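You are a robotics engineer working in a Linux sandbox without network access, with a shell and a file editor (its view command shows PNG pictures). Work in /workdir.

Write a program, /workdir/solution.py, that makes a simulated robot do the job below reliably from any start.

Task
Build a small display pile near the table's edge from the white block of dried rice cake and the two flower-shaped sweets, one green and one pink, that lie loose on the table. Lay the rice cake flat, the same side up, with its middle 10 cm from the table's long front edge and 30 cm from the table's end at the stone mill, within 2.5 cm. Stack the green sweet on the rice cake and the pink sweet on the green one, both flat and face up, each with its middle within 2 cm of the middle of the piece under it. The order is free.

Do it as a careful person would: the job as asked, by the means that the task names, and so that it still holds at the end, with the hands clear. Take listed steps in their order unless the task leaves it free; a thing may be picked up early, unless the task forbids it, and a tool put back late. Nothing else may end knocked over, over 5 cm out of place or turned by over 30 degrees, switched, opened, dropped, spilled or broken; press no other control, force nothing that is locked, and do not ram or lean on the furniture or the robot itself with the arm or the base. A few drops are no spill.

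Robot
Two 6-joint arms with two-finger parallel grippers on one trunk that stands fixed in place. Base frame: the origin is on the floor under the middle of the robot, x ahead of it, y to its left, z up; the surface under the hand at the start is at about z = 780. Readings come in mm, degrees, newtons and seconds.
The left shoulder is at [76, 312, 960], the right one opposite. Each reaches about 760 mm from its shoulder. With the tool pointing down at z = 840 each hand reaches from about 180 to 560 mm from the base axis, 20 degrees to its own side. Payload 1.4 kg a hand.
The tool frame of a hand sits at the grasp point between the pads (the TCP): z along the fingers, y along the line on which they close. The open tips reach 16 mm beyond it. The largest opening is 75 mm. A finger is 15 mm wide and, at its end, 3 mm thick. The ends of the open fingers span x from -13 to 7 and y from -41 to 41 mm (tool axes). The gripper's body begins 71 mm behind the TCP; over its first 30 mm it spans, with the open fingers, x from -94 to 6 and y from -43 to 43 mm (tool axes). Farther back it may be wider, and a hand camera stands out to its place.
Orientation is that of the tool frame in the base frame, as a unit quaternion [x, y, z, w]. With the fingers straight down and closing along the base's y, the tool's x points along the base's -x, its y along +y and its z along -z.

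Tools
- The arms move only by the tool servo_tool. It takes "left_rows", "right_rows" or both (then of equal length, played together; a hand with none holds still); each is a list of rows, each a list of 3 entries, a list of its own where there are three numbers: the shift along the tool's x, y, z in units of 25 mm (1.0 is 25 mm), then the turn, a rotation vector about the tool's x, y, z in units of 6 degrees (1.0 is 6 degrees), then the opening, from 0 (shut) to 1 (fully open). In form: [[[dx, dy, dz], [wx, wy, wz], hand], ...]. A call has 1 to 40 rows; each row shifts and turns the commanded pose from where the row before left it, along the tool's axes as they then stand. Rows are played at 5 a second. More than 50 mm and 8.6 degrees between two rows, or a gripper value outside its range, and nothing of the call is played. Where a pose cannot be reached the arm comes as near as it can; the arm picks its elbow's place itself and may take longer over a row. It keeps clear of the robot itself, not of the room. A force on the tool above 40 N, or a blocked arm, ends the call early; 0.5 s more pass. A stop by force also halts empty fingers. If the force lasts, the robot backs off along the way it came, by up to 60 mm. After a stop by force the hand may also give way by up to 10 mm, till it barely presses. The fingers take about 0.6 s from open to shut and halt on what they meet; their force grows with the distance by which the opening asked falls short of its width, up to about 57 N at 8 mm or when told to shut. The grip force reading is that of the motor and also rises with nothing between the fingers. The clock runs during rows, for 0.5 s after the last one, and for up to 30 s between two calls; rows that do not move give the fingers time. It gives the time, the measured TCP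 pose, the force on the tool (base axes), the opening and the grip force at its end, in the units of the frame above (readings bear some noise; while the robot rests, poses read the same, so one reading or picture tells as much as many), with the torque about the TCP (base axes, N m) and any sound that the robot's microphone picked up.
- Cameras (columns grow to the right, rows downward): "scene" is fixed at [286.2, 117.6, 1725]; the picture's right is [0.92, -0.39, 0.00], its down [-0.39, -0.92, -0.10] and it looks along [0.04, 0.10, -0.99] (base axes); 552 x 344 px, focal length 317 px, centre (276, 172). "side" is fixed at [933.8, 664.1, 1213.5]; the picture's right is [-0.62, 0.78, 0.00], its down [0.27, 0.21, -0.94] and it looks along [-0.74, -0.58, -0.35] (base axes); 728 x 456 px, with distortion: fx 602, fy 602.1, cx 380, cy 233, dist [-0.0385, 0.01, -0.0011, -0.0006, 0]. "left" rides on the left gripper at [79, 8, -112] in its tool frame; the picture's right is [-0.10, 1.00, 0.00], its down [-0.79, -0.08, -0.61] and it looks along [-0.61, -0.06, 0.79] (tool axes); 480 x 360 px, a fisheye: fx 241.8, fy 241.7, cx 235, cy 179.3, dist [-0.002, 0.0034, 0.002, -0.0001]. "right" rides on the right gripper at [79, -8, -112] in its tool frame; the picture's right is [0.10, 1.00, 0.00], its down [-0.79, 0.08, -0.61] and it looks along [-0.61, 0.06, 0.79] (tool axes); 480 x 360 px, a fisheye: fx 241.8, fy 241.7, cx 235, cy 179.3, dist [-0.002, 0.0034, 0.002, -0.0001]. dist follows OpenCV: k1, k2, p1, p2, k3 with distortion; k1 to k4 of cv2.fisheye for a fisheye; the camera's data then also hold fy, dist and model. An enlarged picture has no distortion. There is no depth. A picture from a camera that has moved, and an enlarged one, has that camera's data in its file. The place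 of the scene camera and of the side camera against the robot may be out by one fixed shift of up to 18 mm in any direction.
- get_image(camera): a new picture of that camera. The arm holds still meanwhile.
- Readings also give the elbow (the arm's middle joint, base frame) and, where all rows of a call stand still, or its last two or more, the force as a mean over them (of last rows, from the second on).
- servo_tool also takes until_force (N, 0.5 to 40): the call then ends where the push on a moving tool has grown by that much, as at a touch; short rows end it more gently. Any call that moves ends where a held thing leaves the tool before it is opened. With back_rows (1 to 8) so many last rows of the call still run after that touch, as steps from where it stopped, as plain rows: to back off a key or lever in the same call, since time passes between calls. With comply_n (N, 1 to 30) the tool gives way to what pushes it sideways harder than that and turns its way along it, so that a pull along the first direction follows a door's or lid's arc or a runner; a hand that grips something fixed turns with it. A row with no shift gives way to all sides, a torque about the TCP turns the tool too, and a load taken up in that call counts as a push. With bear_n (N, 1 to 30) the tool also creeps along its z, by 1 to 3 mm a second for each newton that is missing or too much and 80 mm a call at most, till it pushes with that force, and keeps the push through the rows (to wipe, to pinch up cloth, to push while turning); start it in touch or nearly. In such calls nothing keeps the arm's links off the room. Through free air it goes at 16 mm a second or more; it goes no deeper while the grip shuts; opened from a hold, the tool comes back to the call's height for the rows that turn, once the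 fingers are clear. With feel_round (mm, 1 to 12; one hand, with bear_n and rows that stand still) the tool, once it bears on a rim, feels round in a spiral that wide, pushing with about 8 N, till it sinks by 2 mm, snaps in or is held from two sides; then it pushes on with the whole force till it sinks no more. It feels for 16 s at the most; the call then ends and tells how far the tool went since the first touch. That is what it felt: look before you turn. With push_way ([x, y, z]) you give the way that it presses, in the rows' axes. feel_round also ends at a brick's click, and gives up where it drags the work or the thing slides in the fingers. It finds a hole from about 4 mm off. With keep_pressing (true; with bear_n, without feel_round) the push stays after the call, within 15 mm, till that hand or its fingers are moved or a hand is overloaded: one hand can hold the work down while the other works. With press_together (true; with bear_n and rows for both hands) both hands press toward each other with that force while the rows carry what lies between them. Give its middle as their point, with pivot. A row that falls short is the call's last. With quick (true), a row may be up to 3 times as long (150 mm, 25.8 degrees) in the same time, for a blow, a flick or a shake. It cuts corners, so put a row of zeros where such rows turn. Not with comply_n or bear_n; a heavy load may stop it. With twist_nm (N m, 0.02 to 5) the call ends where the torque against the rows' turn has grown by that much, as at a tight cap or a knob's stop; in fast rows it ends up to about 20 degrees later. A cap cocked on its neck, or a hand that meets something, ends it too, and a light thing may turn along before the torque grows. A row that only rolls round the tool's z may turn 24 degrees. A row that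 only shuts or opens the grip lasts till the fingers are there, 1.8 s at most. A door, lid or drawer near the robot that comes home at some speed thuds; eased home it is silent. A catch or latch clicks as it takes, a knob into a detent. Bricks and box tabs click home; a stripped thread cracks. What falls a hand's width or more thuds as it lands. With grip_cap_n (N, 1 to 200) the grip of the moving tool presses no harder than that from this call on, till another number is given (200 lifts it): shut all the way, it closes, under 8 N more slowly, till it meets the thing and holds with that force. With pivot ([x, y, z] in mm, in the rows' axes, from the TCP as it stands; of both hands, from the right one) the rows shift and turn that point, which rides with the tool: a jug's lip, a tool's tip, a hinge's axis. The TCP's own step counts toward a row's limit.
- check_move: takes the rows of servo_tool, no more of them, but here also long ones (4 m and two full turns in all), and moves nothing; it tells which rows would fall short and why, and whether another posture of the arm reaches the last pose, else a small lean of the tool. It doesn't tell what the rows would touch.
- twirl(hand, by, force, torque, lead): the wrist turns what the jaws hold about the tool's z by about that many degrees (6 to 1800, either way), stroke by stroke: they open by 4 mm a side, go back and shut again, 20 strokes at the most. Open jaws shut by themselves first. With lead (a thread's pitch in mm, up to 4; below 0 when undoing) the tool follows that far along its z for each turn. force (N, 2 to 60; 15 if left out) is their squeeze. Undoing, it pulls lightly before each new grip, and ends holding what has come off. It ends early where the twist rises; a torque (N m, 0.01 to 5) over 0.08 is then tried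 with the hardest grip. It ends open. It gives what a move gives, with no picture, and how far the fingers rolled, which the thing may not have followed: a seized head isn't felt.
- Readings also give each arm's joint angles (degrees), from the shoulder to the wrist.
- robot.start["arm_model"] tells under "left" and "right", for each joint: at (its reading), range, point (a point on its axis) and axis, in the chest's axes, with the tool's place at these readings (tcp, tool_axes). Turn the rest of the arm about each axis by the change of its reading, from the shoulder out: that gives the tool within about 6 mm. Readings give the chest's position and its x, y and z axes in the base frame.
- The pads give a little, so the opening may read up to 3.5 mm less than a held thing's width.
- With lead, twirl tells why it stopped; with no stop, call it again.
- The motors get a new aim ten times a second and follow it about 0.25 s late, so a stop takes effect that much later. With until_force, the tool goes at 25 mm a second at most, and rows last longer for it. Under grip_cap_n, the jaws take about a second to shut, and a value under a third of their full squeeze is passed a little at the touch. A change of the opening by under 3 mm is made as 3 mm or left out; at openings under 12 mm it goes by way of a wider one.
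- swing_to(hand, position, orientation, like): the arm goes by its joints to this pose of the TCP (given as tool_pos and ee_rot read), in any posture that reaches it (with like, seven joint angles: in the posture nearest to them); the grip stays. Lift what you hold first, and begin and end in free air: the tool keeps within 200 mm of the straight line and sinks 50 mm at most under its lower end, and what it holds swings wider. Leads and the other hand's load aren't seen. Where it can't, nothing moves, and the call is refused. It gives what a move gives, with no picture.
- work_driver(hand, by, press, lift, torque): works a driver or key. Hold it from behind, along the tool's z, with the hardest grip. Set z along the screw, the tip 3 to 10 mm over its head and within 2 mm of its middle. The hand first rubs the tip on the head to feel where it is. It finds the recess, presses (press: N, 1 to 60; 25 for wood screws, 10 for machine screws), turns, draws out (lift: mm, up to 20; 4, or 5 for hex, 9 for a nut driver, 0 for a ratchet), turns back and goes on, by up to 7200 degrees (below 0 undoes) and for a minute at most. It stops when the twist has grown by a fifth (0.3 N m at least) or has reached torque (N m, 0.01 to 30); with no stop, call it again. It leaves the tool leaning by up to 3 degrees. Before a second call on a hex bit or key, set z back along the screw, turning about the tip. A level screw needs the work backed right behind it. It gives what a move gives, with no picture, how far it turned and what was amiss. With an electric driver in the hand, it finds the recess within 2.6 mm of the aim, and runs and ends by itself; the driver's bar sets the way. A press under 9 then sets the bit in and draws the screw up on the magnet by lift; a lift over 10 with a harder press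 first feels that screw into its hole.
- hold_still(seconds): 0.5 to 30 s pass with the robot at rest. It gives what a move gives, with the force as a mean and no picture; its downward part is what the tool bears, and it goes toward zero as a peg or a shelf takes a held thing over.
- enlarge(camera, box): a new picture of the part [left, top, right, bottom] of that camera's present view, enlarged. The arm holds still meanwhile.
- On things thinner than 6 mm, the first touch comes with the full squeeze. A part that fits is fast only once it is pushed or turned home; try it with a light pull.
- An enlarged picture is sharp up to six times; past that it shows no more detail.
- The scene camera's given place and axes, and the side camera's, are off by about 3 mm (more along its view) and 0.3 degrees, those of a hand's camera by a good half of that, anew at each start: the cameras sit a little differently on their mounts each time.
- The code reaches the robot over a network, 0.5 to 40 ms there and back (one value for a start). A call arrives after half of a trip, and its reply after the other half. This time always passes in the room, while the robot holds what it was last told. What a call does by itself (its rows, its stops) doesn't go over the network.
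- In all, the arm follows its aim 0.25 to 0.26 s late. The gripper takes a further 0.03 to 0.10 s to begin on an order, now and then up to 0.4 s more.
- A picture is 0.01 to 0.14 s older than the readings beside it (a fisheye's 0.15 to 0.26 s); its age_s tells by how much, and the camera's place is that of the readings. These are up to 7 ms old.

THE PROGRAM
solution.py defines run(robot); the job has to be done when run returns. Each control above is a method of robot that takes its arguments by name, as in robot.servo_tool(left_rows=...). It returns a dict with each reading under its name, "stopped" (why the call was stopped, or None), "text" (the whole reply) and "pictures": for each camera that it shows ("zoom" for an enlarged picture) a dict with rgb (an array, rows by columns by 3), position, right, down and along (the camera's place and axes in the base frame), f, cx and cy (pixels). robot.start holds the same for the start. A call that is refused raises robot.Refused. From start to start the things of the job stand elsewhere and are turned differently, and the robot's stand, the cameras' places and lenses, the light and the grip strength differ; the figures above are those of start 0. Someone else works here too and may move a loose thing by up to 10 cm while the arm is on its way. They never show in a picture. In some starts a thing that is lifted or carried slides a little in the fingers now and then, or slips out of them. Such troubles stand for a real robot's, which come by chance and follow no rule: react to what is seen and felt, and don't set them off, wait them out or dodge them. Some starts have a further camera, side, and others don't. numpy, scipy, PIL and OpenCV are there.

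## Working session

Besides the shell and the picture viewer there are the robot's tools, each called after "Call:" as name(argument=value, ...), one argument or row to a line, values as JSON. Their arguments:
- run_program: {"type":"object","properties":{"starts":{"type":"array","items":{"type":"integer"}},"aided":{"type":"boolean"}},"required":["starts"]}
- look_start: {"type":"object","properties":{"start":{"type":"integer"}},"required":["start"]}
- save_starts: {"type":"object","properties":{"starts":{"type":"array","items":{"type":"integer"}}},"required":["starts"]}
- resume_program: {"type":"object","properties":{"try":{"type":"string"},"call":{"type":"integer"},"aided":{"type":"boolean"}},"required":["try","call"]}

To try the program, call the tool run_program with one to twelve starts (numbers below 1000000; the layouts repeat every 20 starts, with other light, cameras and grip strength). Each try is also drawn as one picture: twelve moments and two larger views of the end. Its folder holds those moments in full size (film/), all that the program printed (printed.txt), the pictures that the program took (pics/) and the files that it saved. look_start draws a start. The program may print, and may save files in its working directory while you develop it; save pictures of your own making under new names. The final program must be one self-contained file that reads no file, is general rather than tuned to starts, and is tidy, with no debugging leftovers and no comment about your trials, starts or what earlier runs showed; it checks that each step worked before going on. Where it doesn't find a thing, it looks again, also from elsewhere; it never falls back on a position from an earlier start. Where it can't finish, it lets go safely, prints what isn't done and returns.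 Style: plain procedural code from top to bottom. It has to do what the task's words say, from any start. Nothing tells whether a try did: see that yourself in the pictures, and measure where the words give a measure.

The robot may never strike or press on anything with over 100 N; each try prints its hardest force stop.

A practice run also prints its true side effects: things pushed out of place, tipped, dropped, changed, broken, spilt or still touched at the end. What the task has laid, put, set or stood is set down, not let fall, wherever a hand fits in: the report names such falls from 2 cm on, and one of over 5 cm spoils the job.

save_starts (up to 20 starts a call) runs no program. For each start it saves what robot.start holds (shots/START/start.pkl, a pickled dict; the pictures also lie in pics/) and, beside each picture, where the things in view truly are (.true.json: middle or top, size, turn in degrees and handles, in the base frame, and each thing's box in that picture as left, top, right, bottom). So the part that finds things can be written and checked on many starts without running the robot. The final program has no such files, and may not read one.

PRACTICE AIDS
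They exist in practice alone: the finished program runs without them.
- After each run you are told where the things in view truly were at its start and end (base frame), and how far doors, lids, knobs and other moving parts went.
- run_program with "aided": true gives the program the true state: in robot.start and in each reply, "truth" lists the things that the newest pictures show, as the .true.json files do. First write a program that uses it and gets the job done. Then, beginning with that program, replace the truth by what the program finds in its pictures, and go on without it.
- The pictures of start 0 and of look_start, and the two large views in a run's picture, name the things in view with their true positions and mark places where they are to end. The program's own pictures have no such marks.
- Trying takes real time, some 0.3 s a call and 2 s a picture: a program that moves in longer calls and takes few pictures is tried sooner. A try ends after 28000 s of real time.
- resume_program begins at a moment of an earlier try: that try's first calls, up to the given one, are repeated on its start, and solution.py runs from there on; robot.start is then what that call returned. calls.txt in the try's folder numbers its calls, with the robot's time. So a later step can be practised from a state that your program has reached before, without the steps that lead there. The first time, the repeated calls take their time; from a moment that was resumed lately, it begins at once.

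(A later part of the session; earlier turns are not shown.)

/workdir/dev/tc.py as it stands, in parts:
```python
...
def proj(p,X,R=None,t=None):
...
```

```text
truly, parts that move: kitchen timer dial turns from 0 (shut) to 355 (open) degrees: 0 at the start, 0 to 0 on the way, 0 at the end; induction plate heat dial turns from 210 (shut) to 0 (open) degrees: 210 at the start, 210 to 210 on the way, 210 at the end; kitchen scale tare button slides from 0 (shut) to 2 (open) mm: -0 at the start, -0 to -0 on the way, -0 at the end
.2 4.4] [ 0.2 -0.4  0.2] F [-3.0, 0.2, 0.9] [-2.6, 13.0, 0.0, 89.0, 77.7, 89.8, 17.2] None
right t 10.9 cmd [ 290. -270. 1060.] err [ 35.  -18.5 -51.6] [ -1.3  -4.7 -12.2] F [-2.8, -0.9, -4.7] [0.2, 12.9, 0.0, 84.9, 87.4, 89.6, 12.4] None
right t 13.2 cmd [ 280. -520. 1000.] err [1.8 2.7 2.8] [ 0.  -0.5  0.3] F [-4.4, 5.9, -4.5] [-44.6, 18.4, 0.0, 77.9, 83.4, 89.6, 0.0] None
left t 17.7 cmd [256.5 147.3 926.6] err [-1.9  2.2 -0.6] [0.1 0.5 0.6] F [-1.4, 0.6, -1.0] [40.6, -2.4, 0.0, 118.4, 58.4, 84.7, -39.5] None
left t 18.8 cmd [256.5 147.3 866.6] err [ 3.6 -4.3  1.9] [-0.5 -0.3 -0.4] F [2.5, -1.2, 0.9] [41.0, 2.6, 0.0, 127.2, 43.4, 84.7, -40.2] None
left t 20.0 cmd [256.5 147.3 831.6] err [ 0.5 -0.5  1.4] [-0.3 -0.4 -0.3] F [-2.4, 1.5, 1.7] [40.9, 6.2, 0.0, 132.6, 34.6, 84.8, -40.1] None
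left t 21.4 cmd [256.5 147.3 916.6] err [-1.9  2.4 -7.3] [ 0.7  0.8 -0. ] F [-0.5, 0.3, -1.6] [40.8, -1.0, 0.0, 121.0, 54.9, 84.8, -40.0] None
left t 26.0 cmd [ 280.  520. 1000.] err [-0.2 -3.1  3.6] [-0.4 -0.8 -0.4] F [-2.1, -2.6, -1.9] [-45.0, 18.0, 0.0, 78.3, 83.4, 89.1, -0.5] None
right t 29.9 cmd [414.9  -2.8 925.1] err [-1.2 -0.5  4.9] [ 0.9 -0.4 -0.1] F [-5.8, -5.4, -2.7] [39.9, 39.2, 0.0, 62.7, 62.8, 93.7, 15.6] None
right t 31.0 cmd [414.9  -2.8 865.1] err [1.1 0.8 4.1] [ 0.1 -0.1 -0. ] F [1.5, 0.7, 2.5] [40.0, 41.8, 0.0, 71.9, 51.6, 94.1, 15.4] None
right t 32.2 cmd [414.9  -2.8 830.1] err [ 0.3  0.3 -0.8] [-0.1 -0.1  0.1] F [3.0, 2.0, 1.3] [40.0, 44.2, 0.0, 77.2, 44.2, 94.1, 15.4] None
right t 33.6 cmd [414.9  -2.8 915.1] err [ -1.8  -1.7 -13.6] [-1.3  1.3  0.1] F [-2.4, -2.1, -2.8] [39.9, 42.2, 0.0, 63.8, 61.4, 94.1, 15.3] None
right t 37.6 cmd [ 280. -520. 1000.] err [ 0.1 -0.1  0.3] [ 0.7 -1.  -0.2] F [-3.5, 3.1, -2.4] [-45.6, 18.4, 0.0, 78.4, 82.9, 88.8, -0.4] None
left t 41.1 cmd [274.1  59.8 925.6] err [-1.3  4.1 -0.7] [0.  1.  0.9] F [-2.1, 3.5, -1.2] [46.6, 13.7, 0.0, 100.9, 58.3, 91.4, 15.4] None
left t 42.2 cmd [274.1  59.8 865.6] err [ 5.4 -3.9  4.1] [-0.6 -0.5 -0.2] F [2.7, -1.1, 1.4] [47.2, 18.0, 0.0, 108.4, 45.0, 92.1, 14.9] None
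left t 43.4 cmd [274.1  59.8 830.6] err [ 0.7  0.6 -0.6] [ 0.1 -0.3 -0.1] F [-0.6, 1.6, 2.3] [47.3, 21.3, 0.0, 113.9, 36.9, 92.4, 15.0] None
left t 44.8 cmd [274.1  59.8 915.6] err [-0.6  2.4 -8.9] [ 1.1  0.8 -0.2] F [1.4, 0.3, -1.7] [47.2, 15.5, 0.0, 102.9, 55.2, 92.3, 15.0] None
left t 48.4 cmd [ 280.  520. 1000.] err [-1.3 -0.9  3.1] [-0.4 -0.9 -0.3] F [-3.0, -4.1, -1.4] [-45.5, 18.0, 0.0, 78.4, 83.2, 89.1, -0.7] None

start 19: the program ran to its end; ended at 41 s after 40 calls; force stops 0; side effects: none; picture: runs/003_start19/film.png
truly, at the start (base frame, mm): dried rice cake middle [321.0, 224.0, 787.0], turned 19.0 degrees; table front strip top [410.0, 380.0, 780.0], turned -90.0 degrees; pressed sugar sweet middle [396.0, 31.0, 786.0], turned -105.0 degrees; pressed sugar sweet middle [316.0, 4.0, 786.0], turned -121.0 degrees; teaspoon middle [565.0, 180.0, 787.0], turned -84.0 degrees; wooden paddle middle [575.0, 382.0, 784.0], turned -86.0 degrees; tin lid middle [630.0, -70.0, 859.0], turned -98.0 degrees; kitchen timer dial middle [660.0, 290.0, 828.0], turned to 0.0 degrees (shut 0.0, open 355.0); kitchen timer middle [660.0, 290.0, 797.0], turned -90.0 degrees; soybean tin middle [630.0, -70.0, 822.0], turned -98.0 degrees; tin lid middle [630.0, -280.0, 859.0], turned -98.0 degrees; tin lid middle [655.0, 460.0, 859.0], turned -98.0 degrees; soybean flour tin middle [630.0, -280.0, 822.0], turned -98.0 degrees; matcha tin middle [655.0, 460.0, 822.0], turned -98.0 degrees; induction plate heat dial middle [739.0, 140.0, 817.0], turned to 210.0 degrees (shut 210.0, open 0.0); kitchen scale tare button middle [632.0, 560.0, 799.0], slid to -0.0 (shut 0.0, open 2.0)
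truly, at the end (base frame, mm): dried rice cake middle [322.0, 279.0, 787.0], turned 33.0 degrees; table front strip top [410.0, 380.0, 780.0], turned -90.0 degrees; pressed sugar sweet middle [396.0, 31.0, 786.0], turned -105.0 degrees; pressed sugar sweet middle [316.0, 4.0, 786.0], turned -121.0 degrees; wooden paddle middle [575.0, 382.0, 784.0], turned -86.0 degrees; tin lid middle [630.0, -280.0, 859.0], turned -98.0 degrees
truly, parts that move: kitchen timer dial turns from 0 (shut) to 355 (open) degrees: 0 at the start, 0 to 0 on the way, 0 at the end; induction plate heat dial turns from 210 (shut) to 0 (open) degrees: 210 at the start, 210 to 210 on the way, 210 at the end; kitchen scale tare button slides from 0 (shut) to 2 (open) mm: -0 at the start, -0 to -0 on the way, -0 at the end
0.4, -1.8] [6.4, 17.1, 0.0, 79.1, 86.9, 89.1, 13.6] None
right t 9.8 cmd [ 400. -200.  980.] err [-4.   0.2  0.8] [ 0.1  0.6 -0.1] F [3.1, -0.1, 2.0] [12.6, 26.6, 0.0, 71.6, 82.4, 89.7, 32.6] None
right t 10.8 cmd [ 340. -170. 1060.] err [ 46.6 -22.8 -65.6] [ -1.1  -8.2 -15.4] F [-1.8, -0.9, -1.9] [14.2, 26.5, 0.0, 68.7, 86.2, 89.2, 29.6] None
right t 13.7 cmd [ 280. -520. 1000.] err [-3.5  1.2  7.2] [-0.2  1.1  0.4] F [-5.3, 6.3, -3.7] [-44.8, 18.7, 0.0, 76.6, 85.2, 90.9, -0.2] None
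left t 16.2 cmd [317.8 222.9 926.6] err [-1.5 -0.5  3. ] [-1.2 -0.3 -0.3] F [-1.3, 0.3, 0.3] [13.8, 1.4, 0.0, 113.8, 57.5, 93.2, 32.4] None
left t 17.3 cmd [317.8 222.9 866.6] err [-0.   1.9  0.8] [ 0.1 -0.  -0.1] F [-0.8, 0.9, 2.0] [14.0, 6.5, 0.0, 123.3, 43.4, 94.5, 32.7] None
left t 18.5 cmd [317.8 222.9 831.6] err [-0.5 -0.5  0.6] [ 0.1 -0.  -0.2] F [0.6, 1.2, 1.6] [14.5, 10.7, 0.0, 127.5, 35.1, 94.5, 33.0] None
left t 19.9 cmd [317.8 222.9 916.6] err [-3.6 -1.8 -8. ] [ 0.4  1.3 -0.1] F [-0.5, 1.1, -1.4] [14.9, 3.9, 0.0, 116.1, 54.6, 94.5, 33.4] None
left t 22.3 cmd [392.2  33.5 925.1] err [3.  2.6 6.5] [ 0.2 -1.3  1. ] F [-4.5, 3.5, -2.3] [38.6, 29.9, 0.0, 77.1, 57.2, 92.7, 6.0] None
left t 23.4 cmd [392.2  33.5 865.1] err [ 0.7 -1.3  4.4] [-0.4 -0.1 -0.2] F [0.3, 0.0, 0.9] [38.7, 32.9, 0.0, 86.6, 45.2, 91.2, 5.4] None
left t 24.6 cmd [392.2  33.5 830.1] err [ 0.5 -1.6  0.6] [-0.2 -0.2 -0.3] F [-2.2, 2.1, 1.9] [38.8, 35.9, 0.0, 91.2, 37.7, 91.3, 5.4] None
left t 26.0 cmd [392.2  33.5 915.1] err [ -2.1   2.5 -11.3] [ 0.9  1.3 -0.3] F [-1.4, 1.6, -2.7] [38.6, 32.1, 0.0, 79.8, 54.7, 91.3, 5.2] None
left t 29.7 cmd [ 280.  520. 1000.] err [-2.  -1.5  1.2] [-0.2 -1.   0.5] F [-1.2, -0.2, -0.3] [-45.5, 17.7, 0.0, 79.1, 82.7, 89.2, 0.0] None
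right t 33.7 cmd [3.137e+02 1.000e-01 9.251e+02] err [-2.5 -1.5  2.1] [ 0.5  0.1 -0.6] F [-3.0, -3.8, 0.1] [49.7, 22.2, 0.0, 89.4, 53.3, 87.4, -8.3] None
right t 34.8 cmd [3.137e+02 1.000e-01 8.651e+02] err [2.3 3.1 1.9] [ 0.4 -0.3  0.3] F [-2.0, -2.3, 1.7] [49.8, 26.6, 0.0, 97.0, 41.2, 87.5, -9.2] None
right t 36.0 cmd [3.137e+02 1.000e-01 8.301e+02] err [0.9 0.3 1.4] [0.2 0.  0.2] F [-0.8, 0.2, 0.8] [49.6, 29.4, 0.0, 101.5, 34.3, 87.5, -9.2] None
right t 37.4 cmd [3.137e+02 1.000e-01 9.151e+02] err [-2.1 -3.3 -8.3] [-1.3  1.   0.1] F [-1.1, -1.5, -1.9] [49.7, 24.4, 0.0, 90.8, 51.6, 87.7, -9.1] None
right t 41.3 cmd [ 280. -520. 1000.] err [-0.1  0.6  1.2] [ 0.3 -1.3  0.2] F [-4.4, 4.4, -3.7] [-45.4, 18.1, 0.0, 78.6, 82.7, 88.9, -0.6] None
```

```bash
cd /workdir; cat > dev/mont.py <<'E'
import cv2,numpy as np
def mont(ims,path,cols,sz=None,labels=None):
    out=[]
    for i,im in enumerate(ims):
        im=im[:,:,::-1].copy()
        if sz: im=cv2.resize(im,sz,interpolation=cv2.INTER_AREA)
        if labels: cv2.putText(im,str(labels[i]),(3,14),0,0.45,(255,255,0),1,cv2.LINE_AA)
        out.append(im)
    while len(out)%cols: out.append(out[0]*0)
    cv2.imwrite(path,np.vstack([np.hstack(out[j:j+cols]) for j in range(0,len(out),cols)]))
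E
python3 - <<'E'
import sys;sys.path.insert(0,'/workdir/dev')
from mont import *
import pickle
S=[0,1,2,3,5,8,10,11,12,15,17,19]
L={s:pickle.load(open(f'/workdir/runs/003_start{s}/log.pkl','rb')) for s in S}
x=[(s,e) for s in S for e in L[s] if e['tag'].startswith('hover') and e['zoom']]
print(set(e['pic']['rgb'].shape for s,e in x),[round(e['pic']['f']) for s,e in x[:12]],x[0][1]['keys'])
mont([e['pic']['rgb'] for s,e in x],'/workdir/pics/a.png',12,(160,160),[f"{s} {e['tag'][5:]}" for s,e in x])
x=[(s,e) for s in S for e in L[s] if e['tag']=='survey']
mont([e['pic']['rgb'] for s,e in x],'/workdir/pics/b.png',4,(460,287),[s for s,e in x])
E
```

```text
{(480, 480, 3)} [567, 621, 560, 604, 634, 604, 558, 627, 570, 626, 559, 622] ['stopped', 'text', '2.35 times; it has an f, cx and cy of its own', 'truth', 'pictures']
```

View /workdir/pics/a.png

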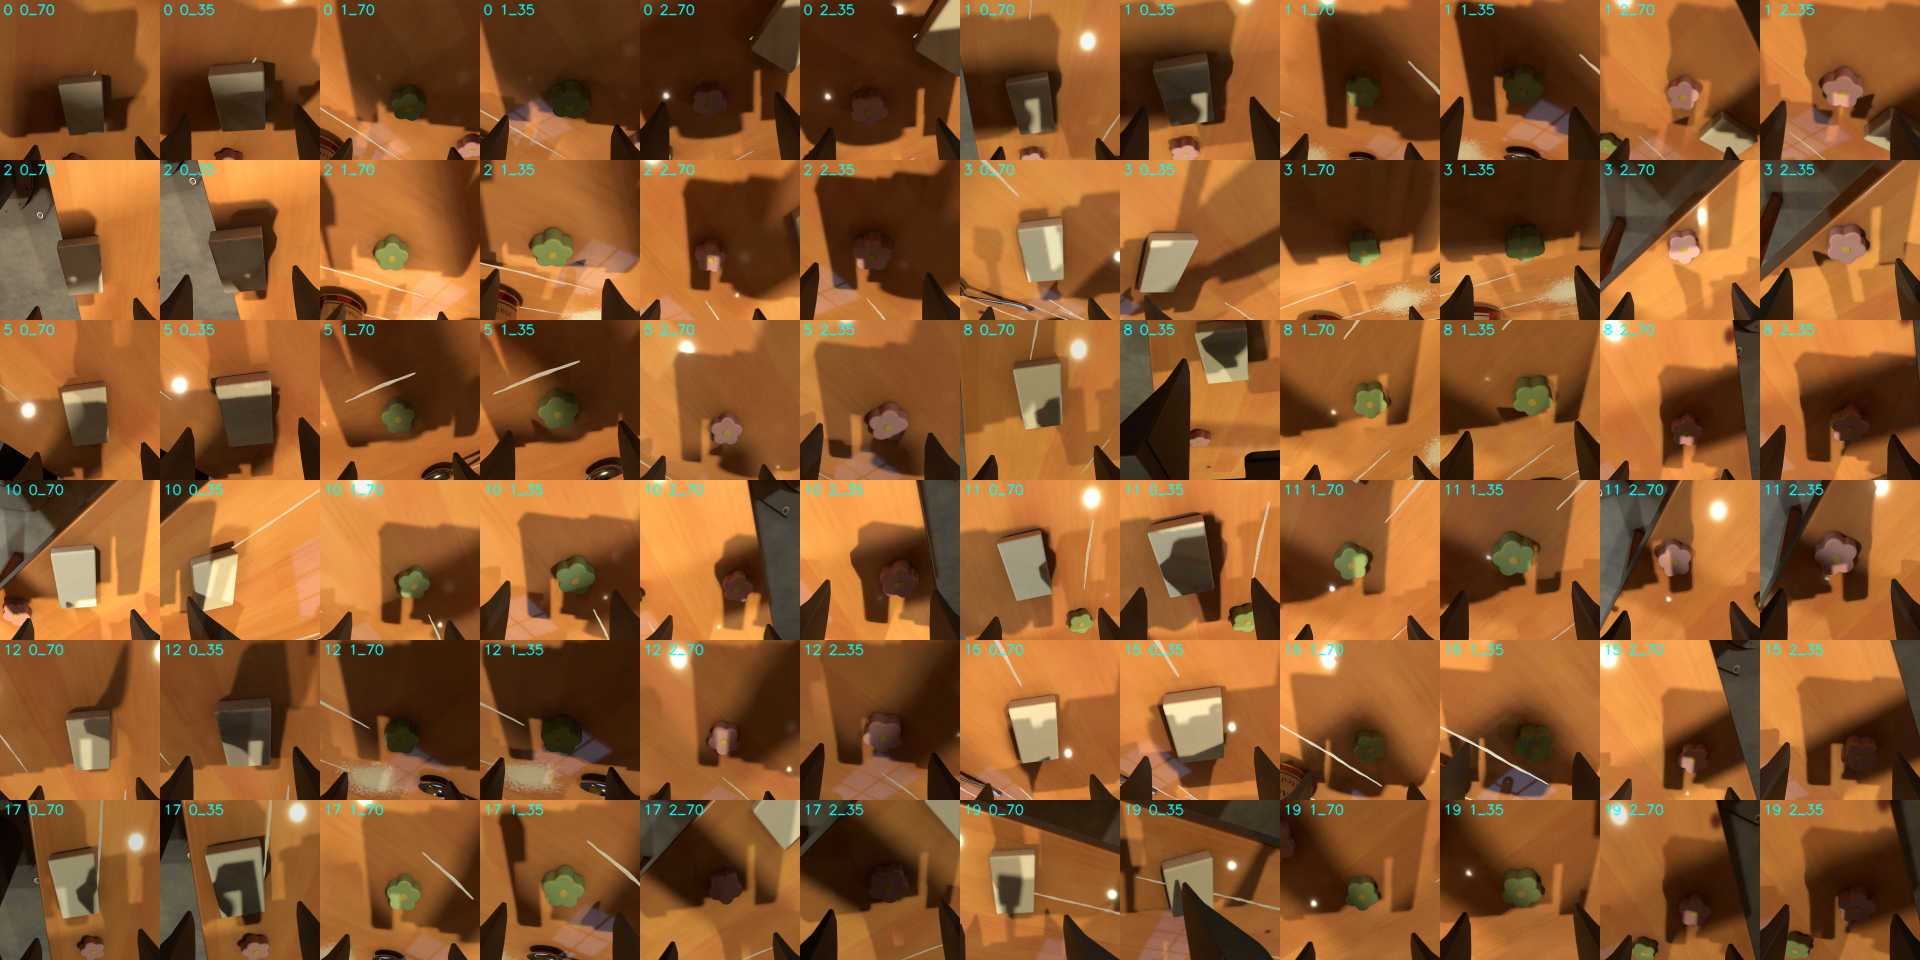

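View /workdir/pics/b.png

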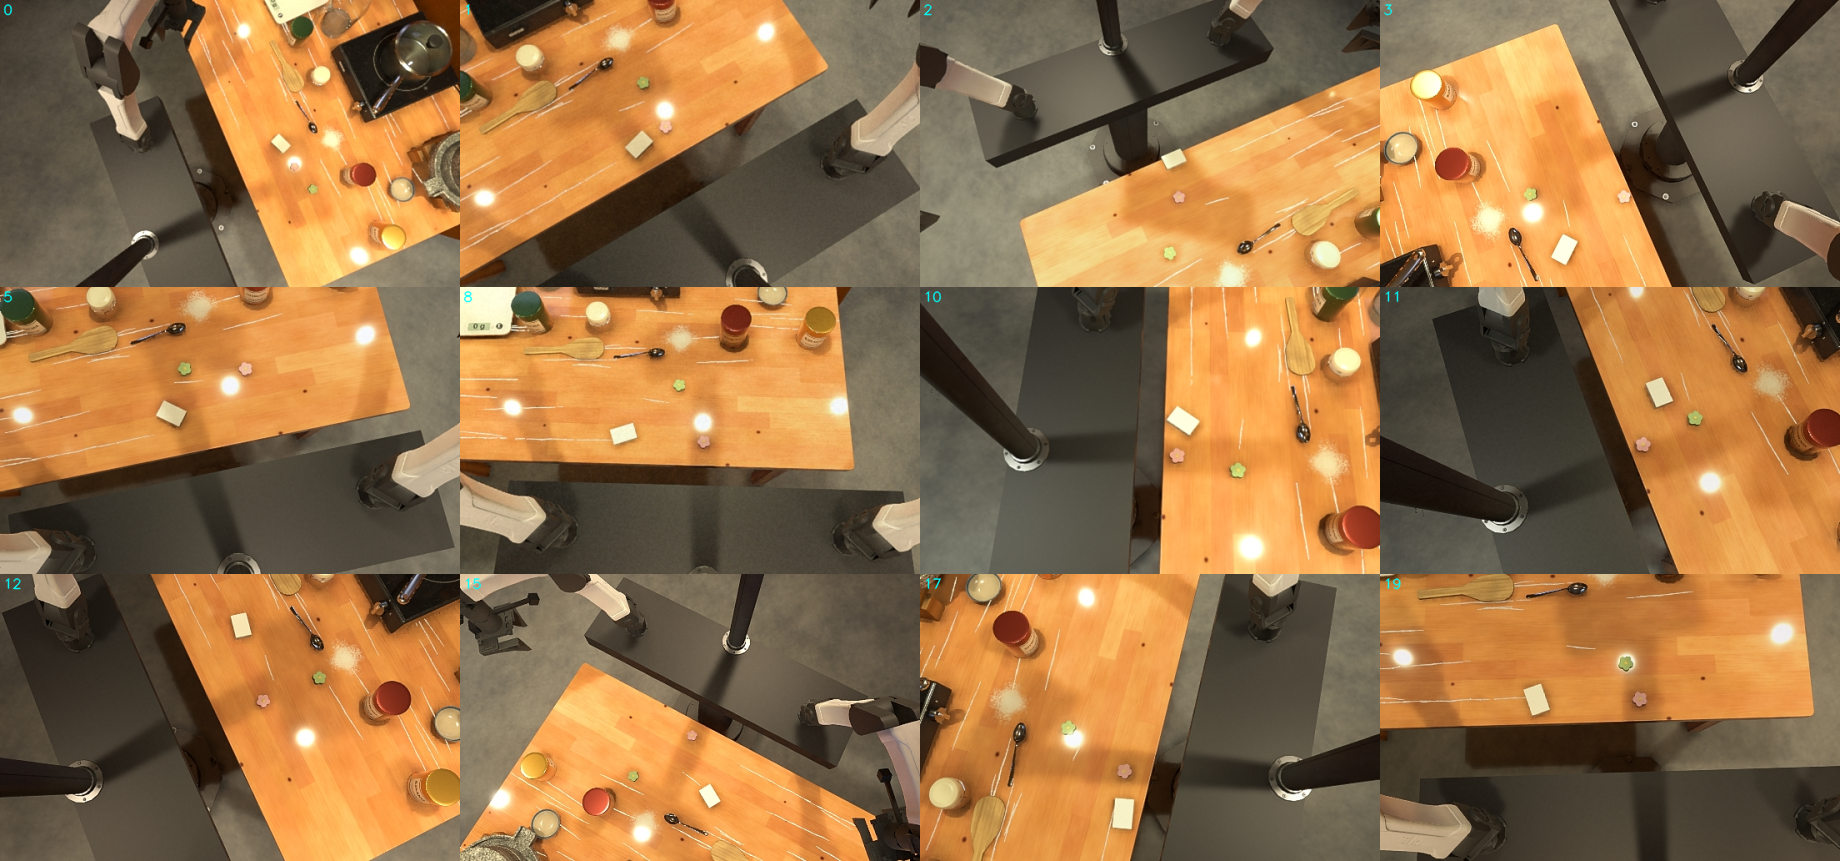

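```bash
cd /workdir; python3 - <<'E'
import sys;sys.path.insert(0,'/workdir/dev')
from mont import *
import pickle
ims=[]
for s,tag in[(17,'hover2_35'),(0,'hover2_35'),(12,'hover1_35'),(15,'hover2_70'),(1,'hover0_35'),(2,'hover0_35'),(8,'hover2_35')]:
    e=[e for e in pickle.load(open(f'/workdir/runs/003_start{s}/log.pkl','rb')) if e['tag']==tag and e['zoom']][0]
    im=e['pic']['rgb'][150:420,120:390].astype(np.float32)
    L=np.log(cv2.GaussianBlur(im,(0,0),1.2)+6)
    a=L[...,0]-L[...,1];b=L[...,1]-L[...,2];l=L.mean(2)
    n=lambda x,lo,hi:np.repeat(np.clip((x-lo)/(hi-lo)*255,0,255).astype(np.uint8)[...,None],3,2)
    ims.append([np.clip((L-2.2)/3.3*255,0,255).astype(np.uint8),n(a,-.2,1),n(b,-.1,1.1),n(l,2.3,5.3)])
mont([r[k] for k in range(4) for r in ims],'/workdir/pics/a.png',7)
E
```

```text
(no output)
```

View /workdir/pics/a.png

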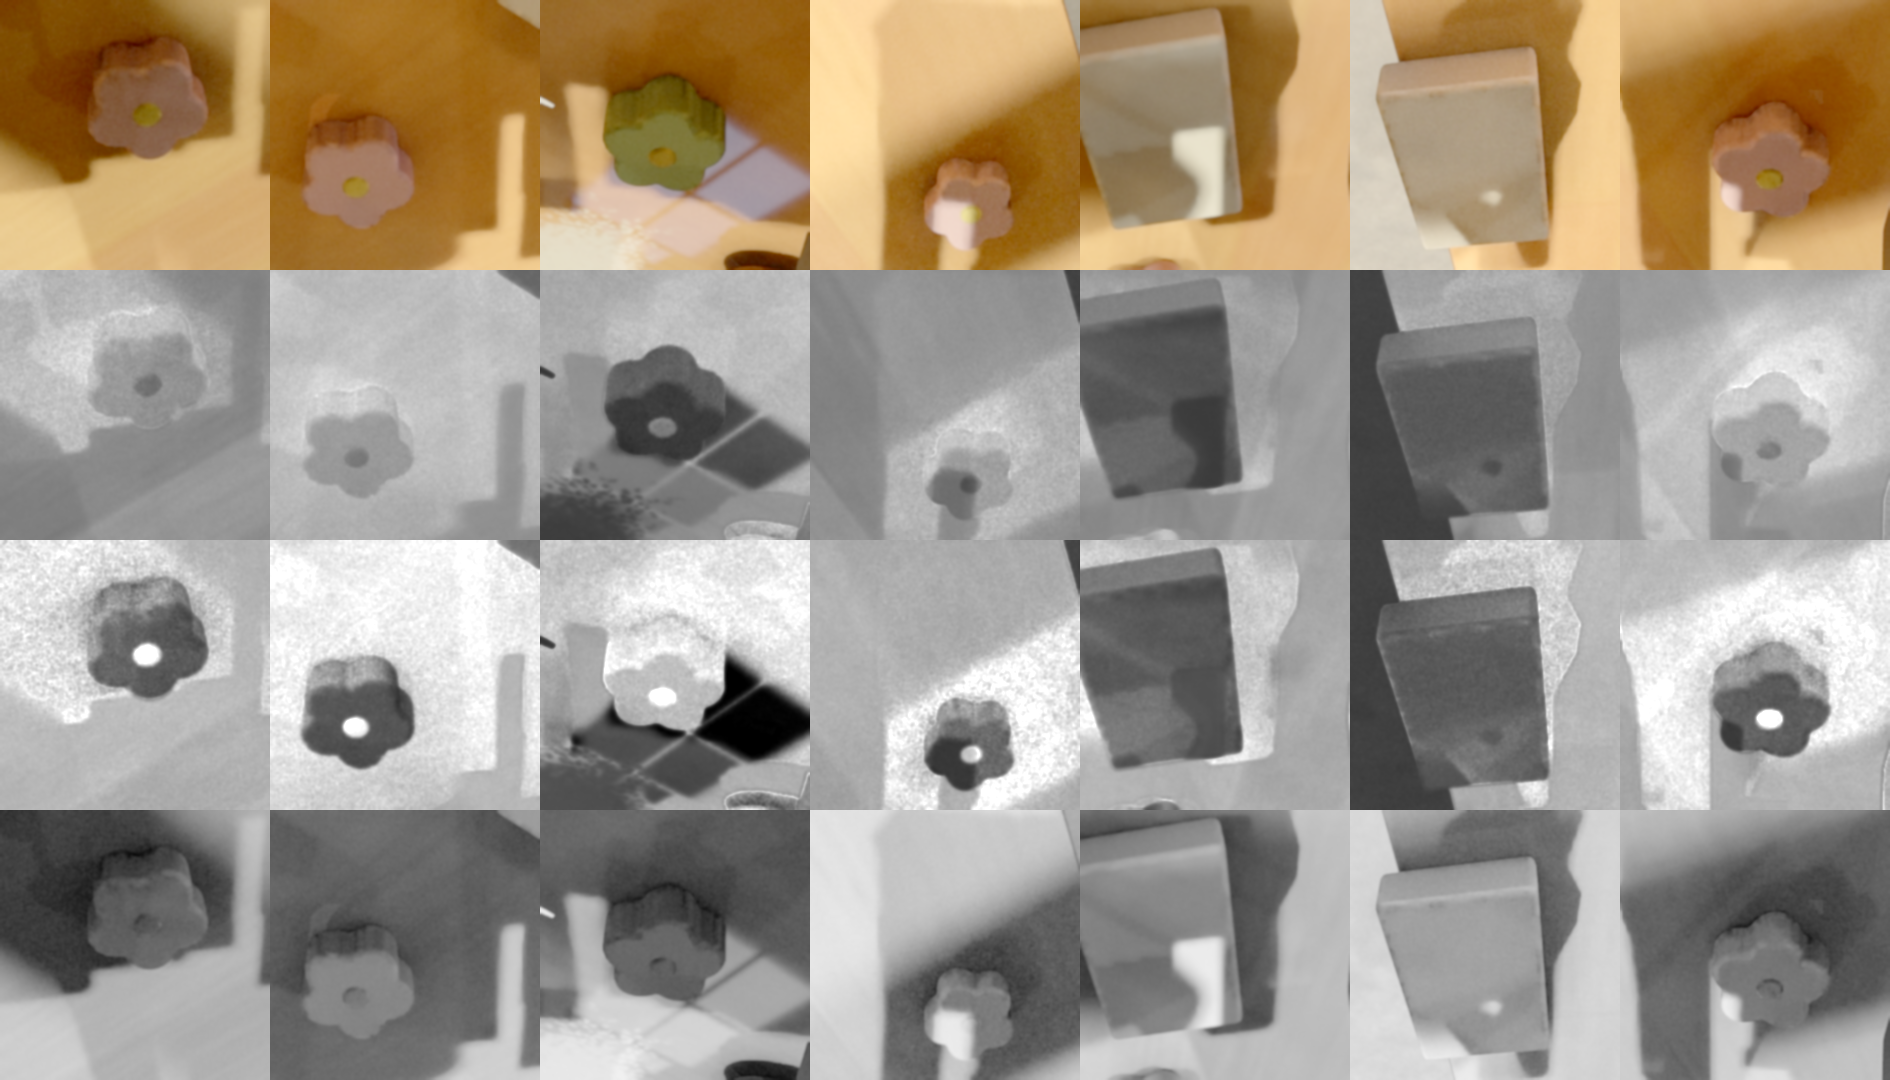

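```bash
cd /workdir; cat > dev/shape.py <<'E'
import sys;sys.path.insert(0,'/workdir/dev')
from mont import *
from tc import proj
import pickle
from scipy.spatial.transform import Rotation as Rot
S=[0,1,2,3,5,8,10,11,12,15,17,19]
ims=[]
for s in S[:8]:
    L=pickle.load(open(f'/workdir/runs/003_start{s}/log.pkl','rb'))
    for e in L:
        if e['tag'] in('piece1','piece2','piece0'):
            i=int(e['tag'][-1]); T=[t for t in L[0]['truth'] if 'cake' in t['name'] or 'sweet' in t['name']]
            t=T[i]
            g=np.arange(-200,200)/4
            X,Y=np.meshgrid(g,-g)
            P=Rot.from_euler('z',t['yaw'],degrees=True).apply(np.c_[X.ravel(),Y.ravel(),0*X.ravel()+6])+t['centre']
            u=proj(e['pic'],P).astype(np.float32).reshape(400,400,2)
            ims.append(cv2.remap(e['pic']['rgb'],u[...,0],u[...,1],cv2.INTER_CUBIC))
mont(ims[:15],'/workdir/pics/a.png',5,(360,360))
E
python3 dev/shape.py
```

```text
(no output)
```

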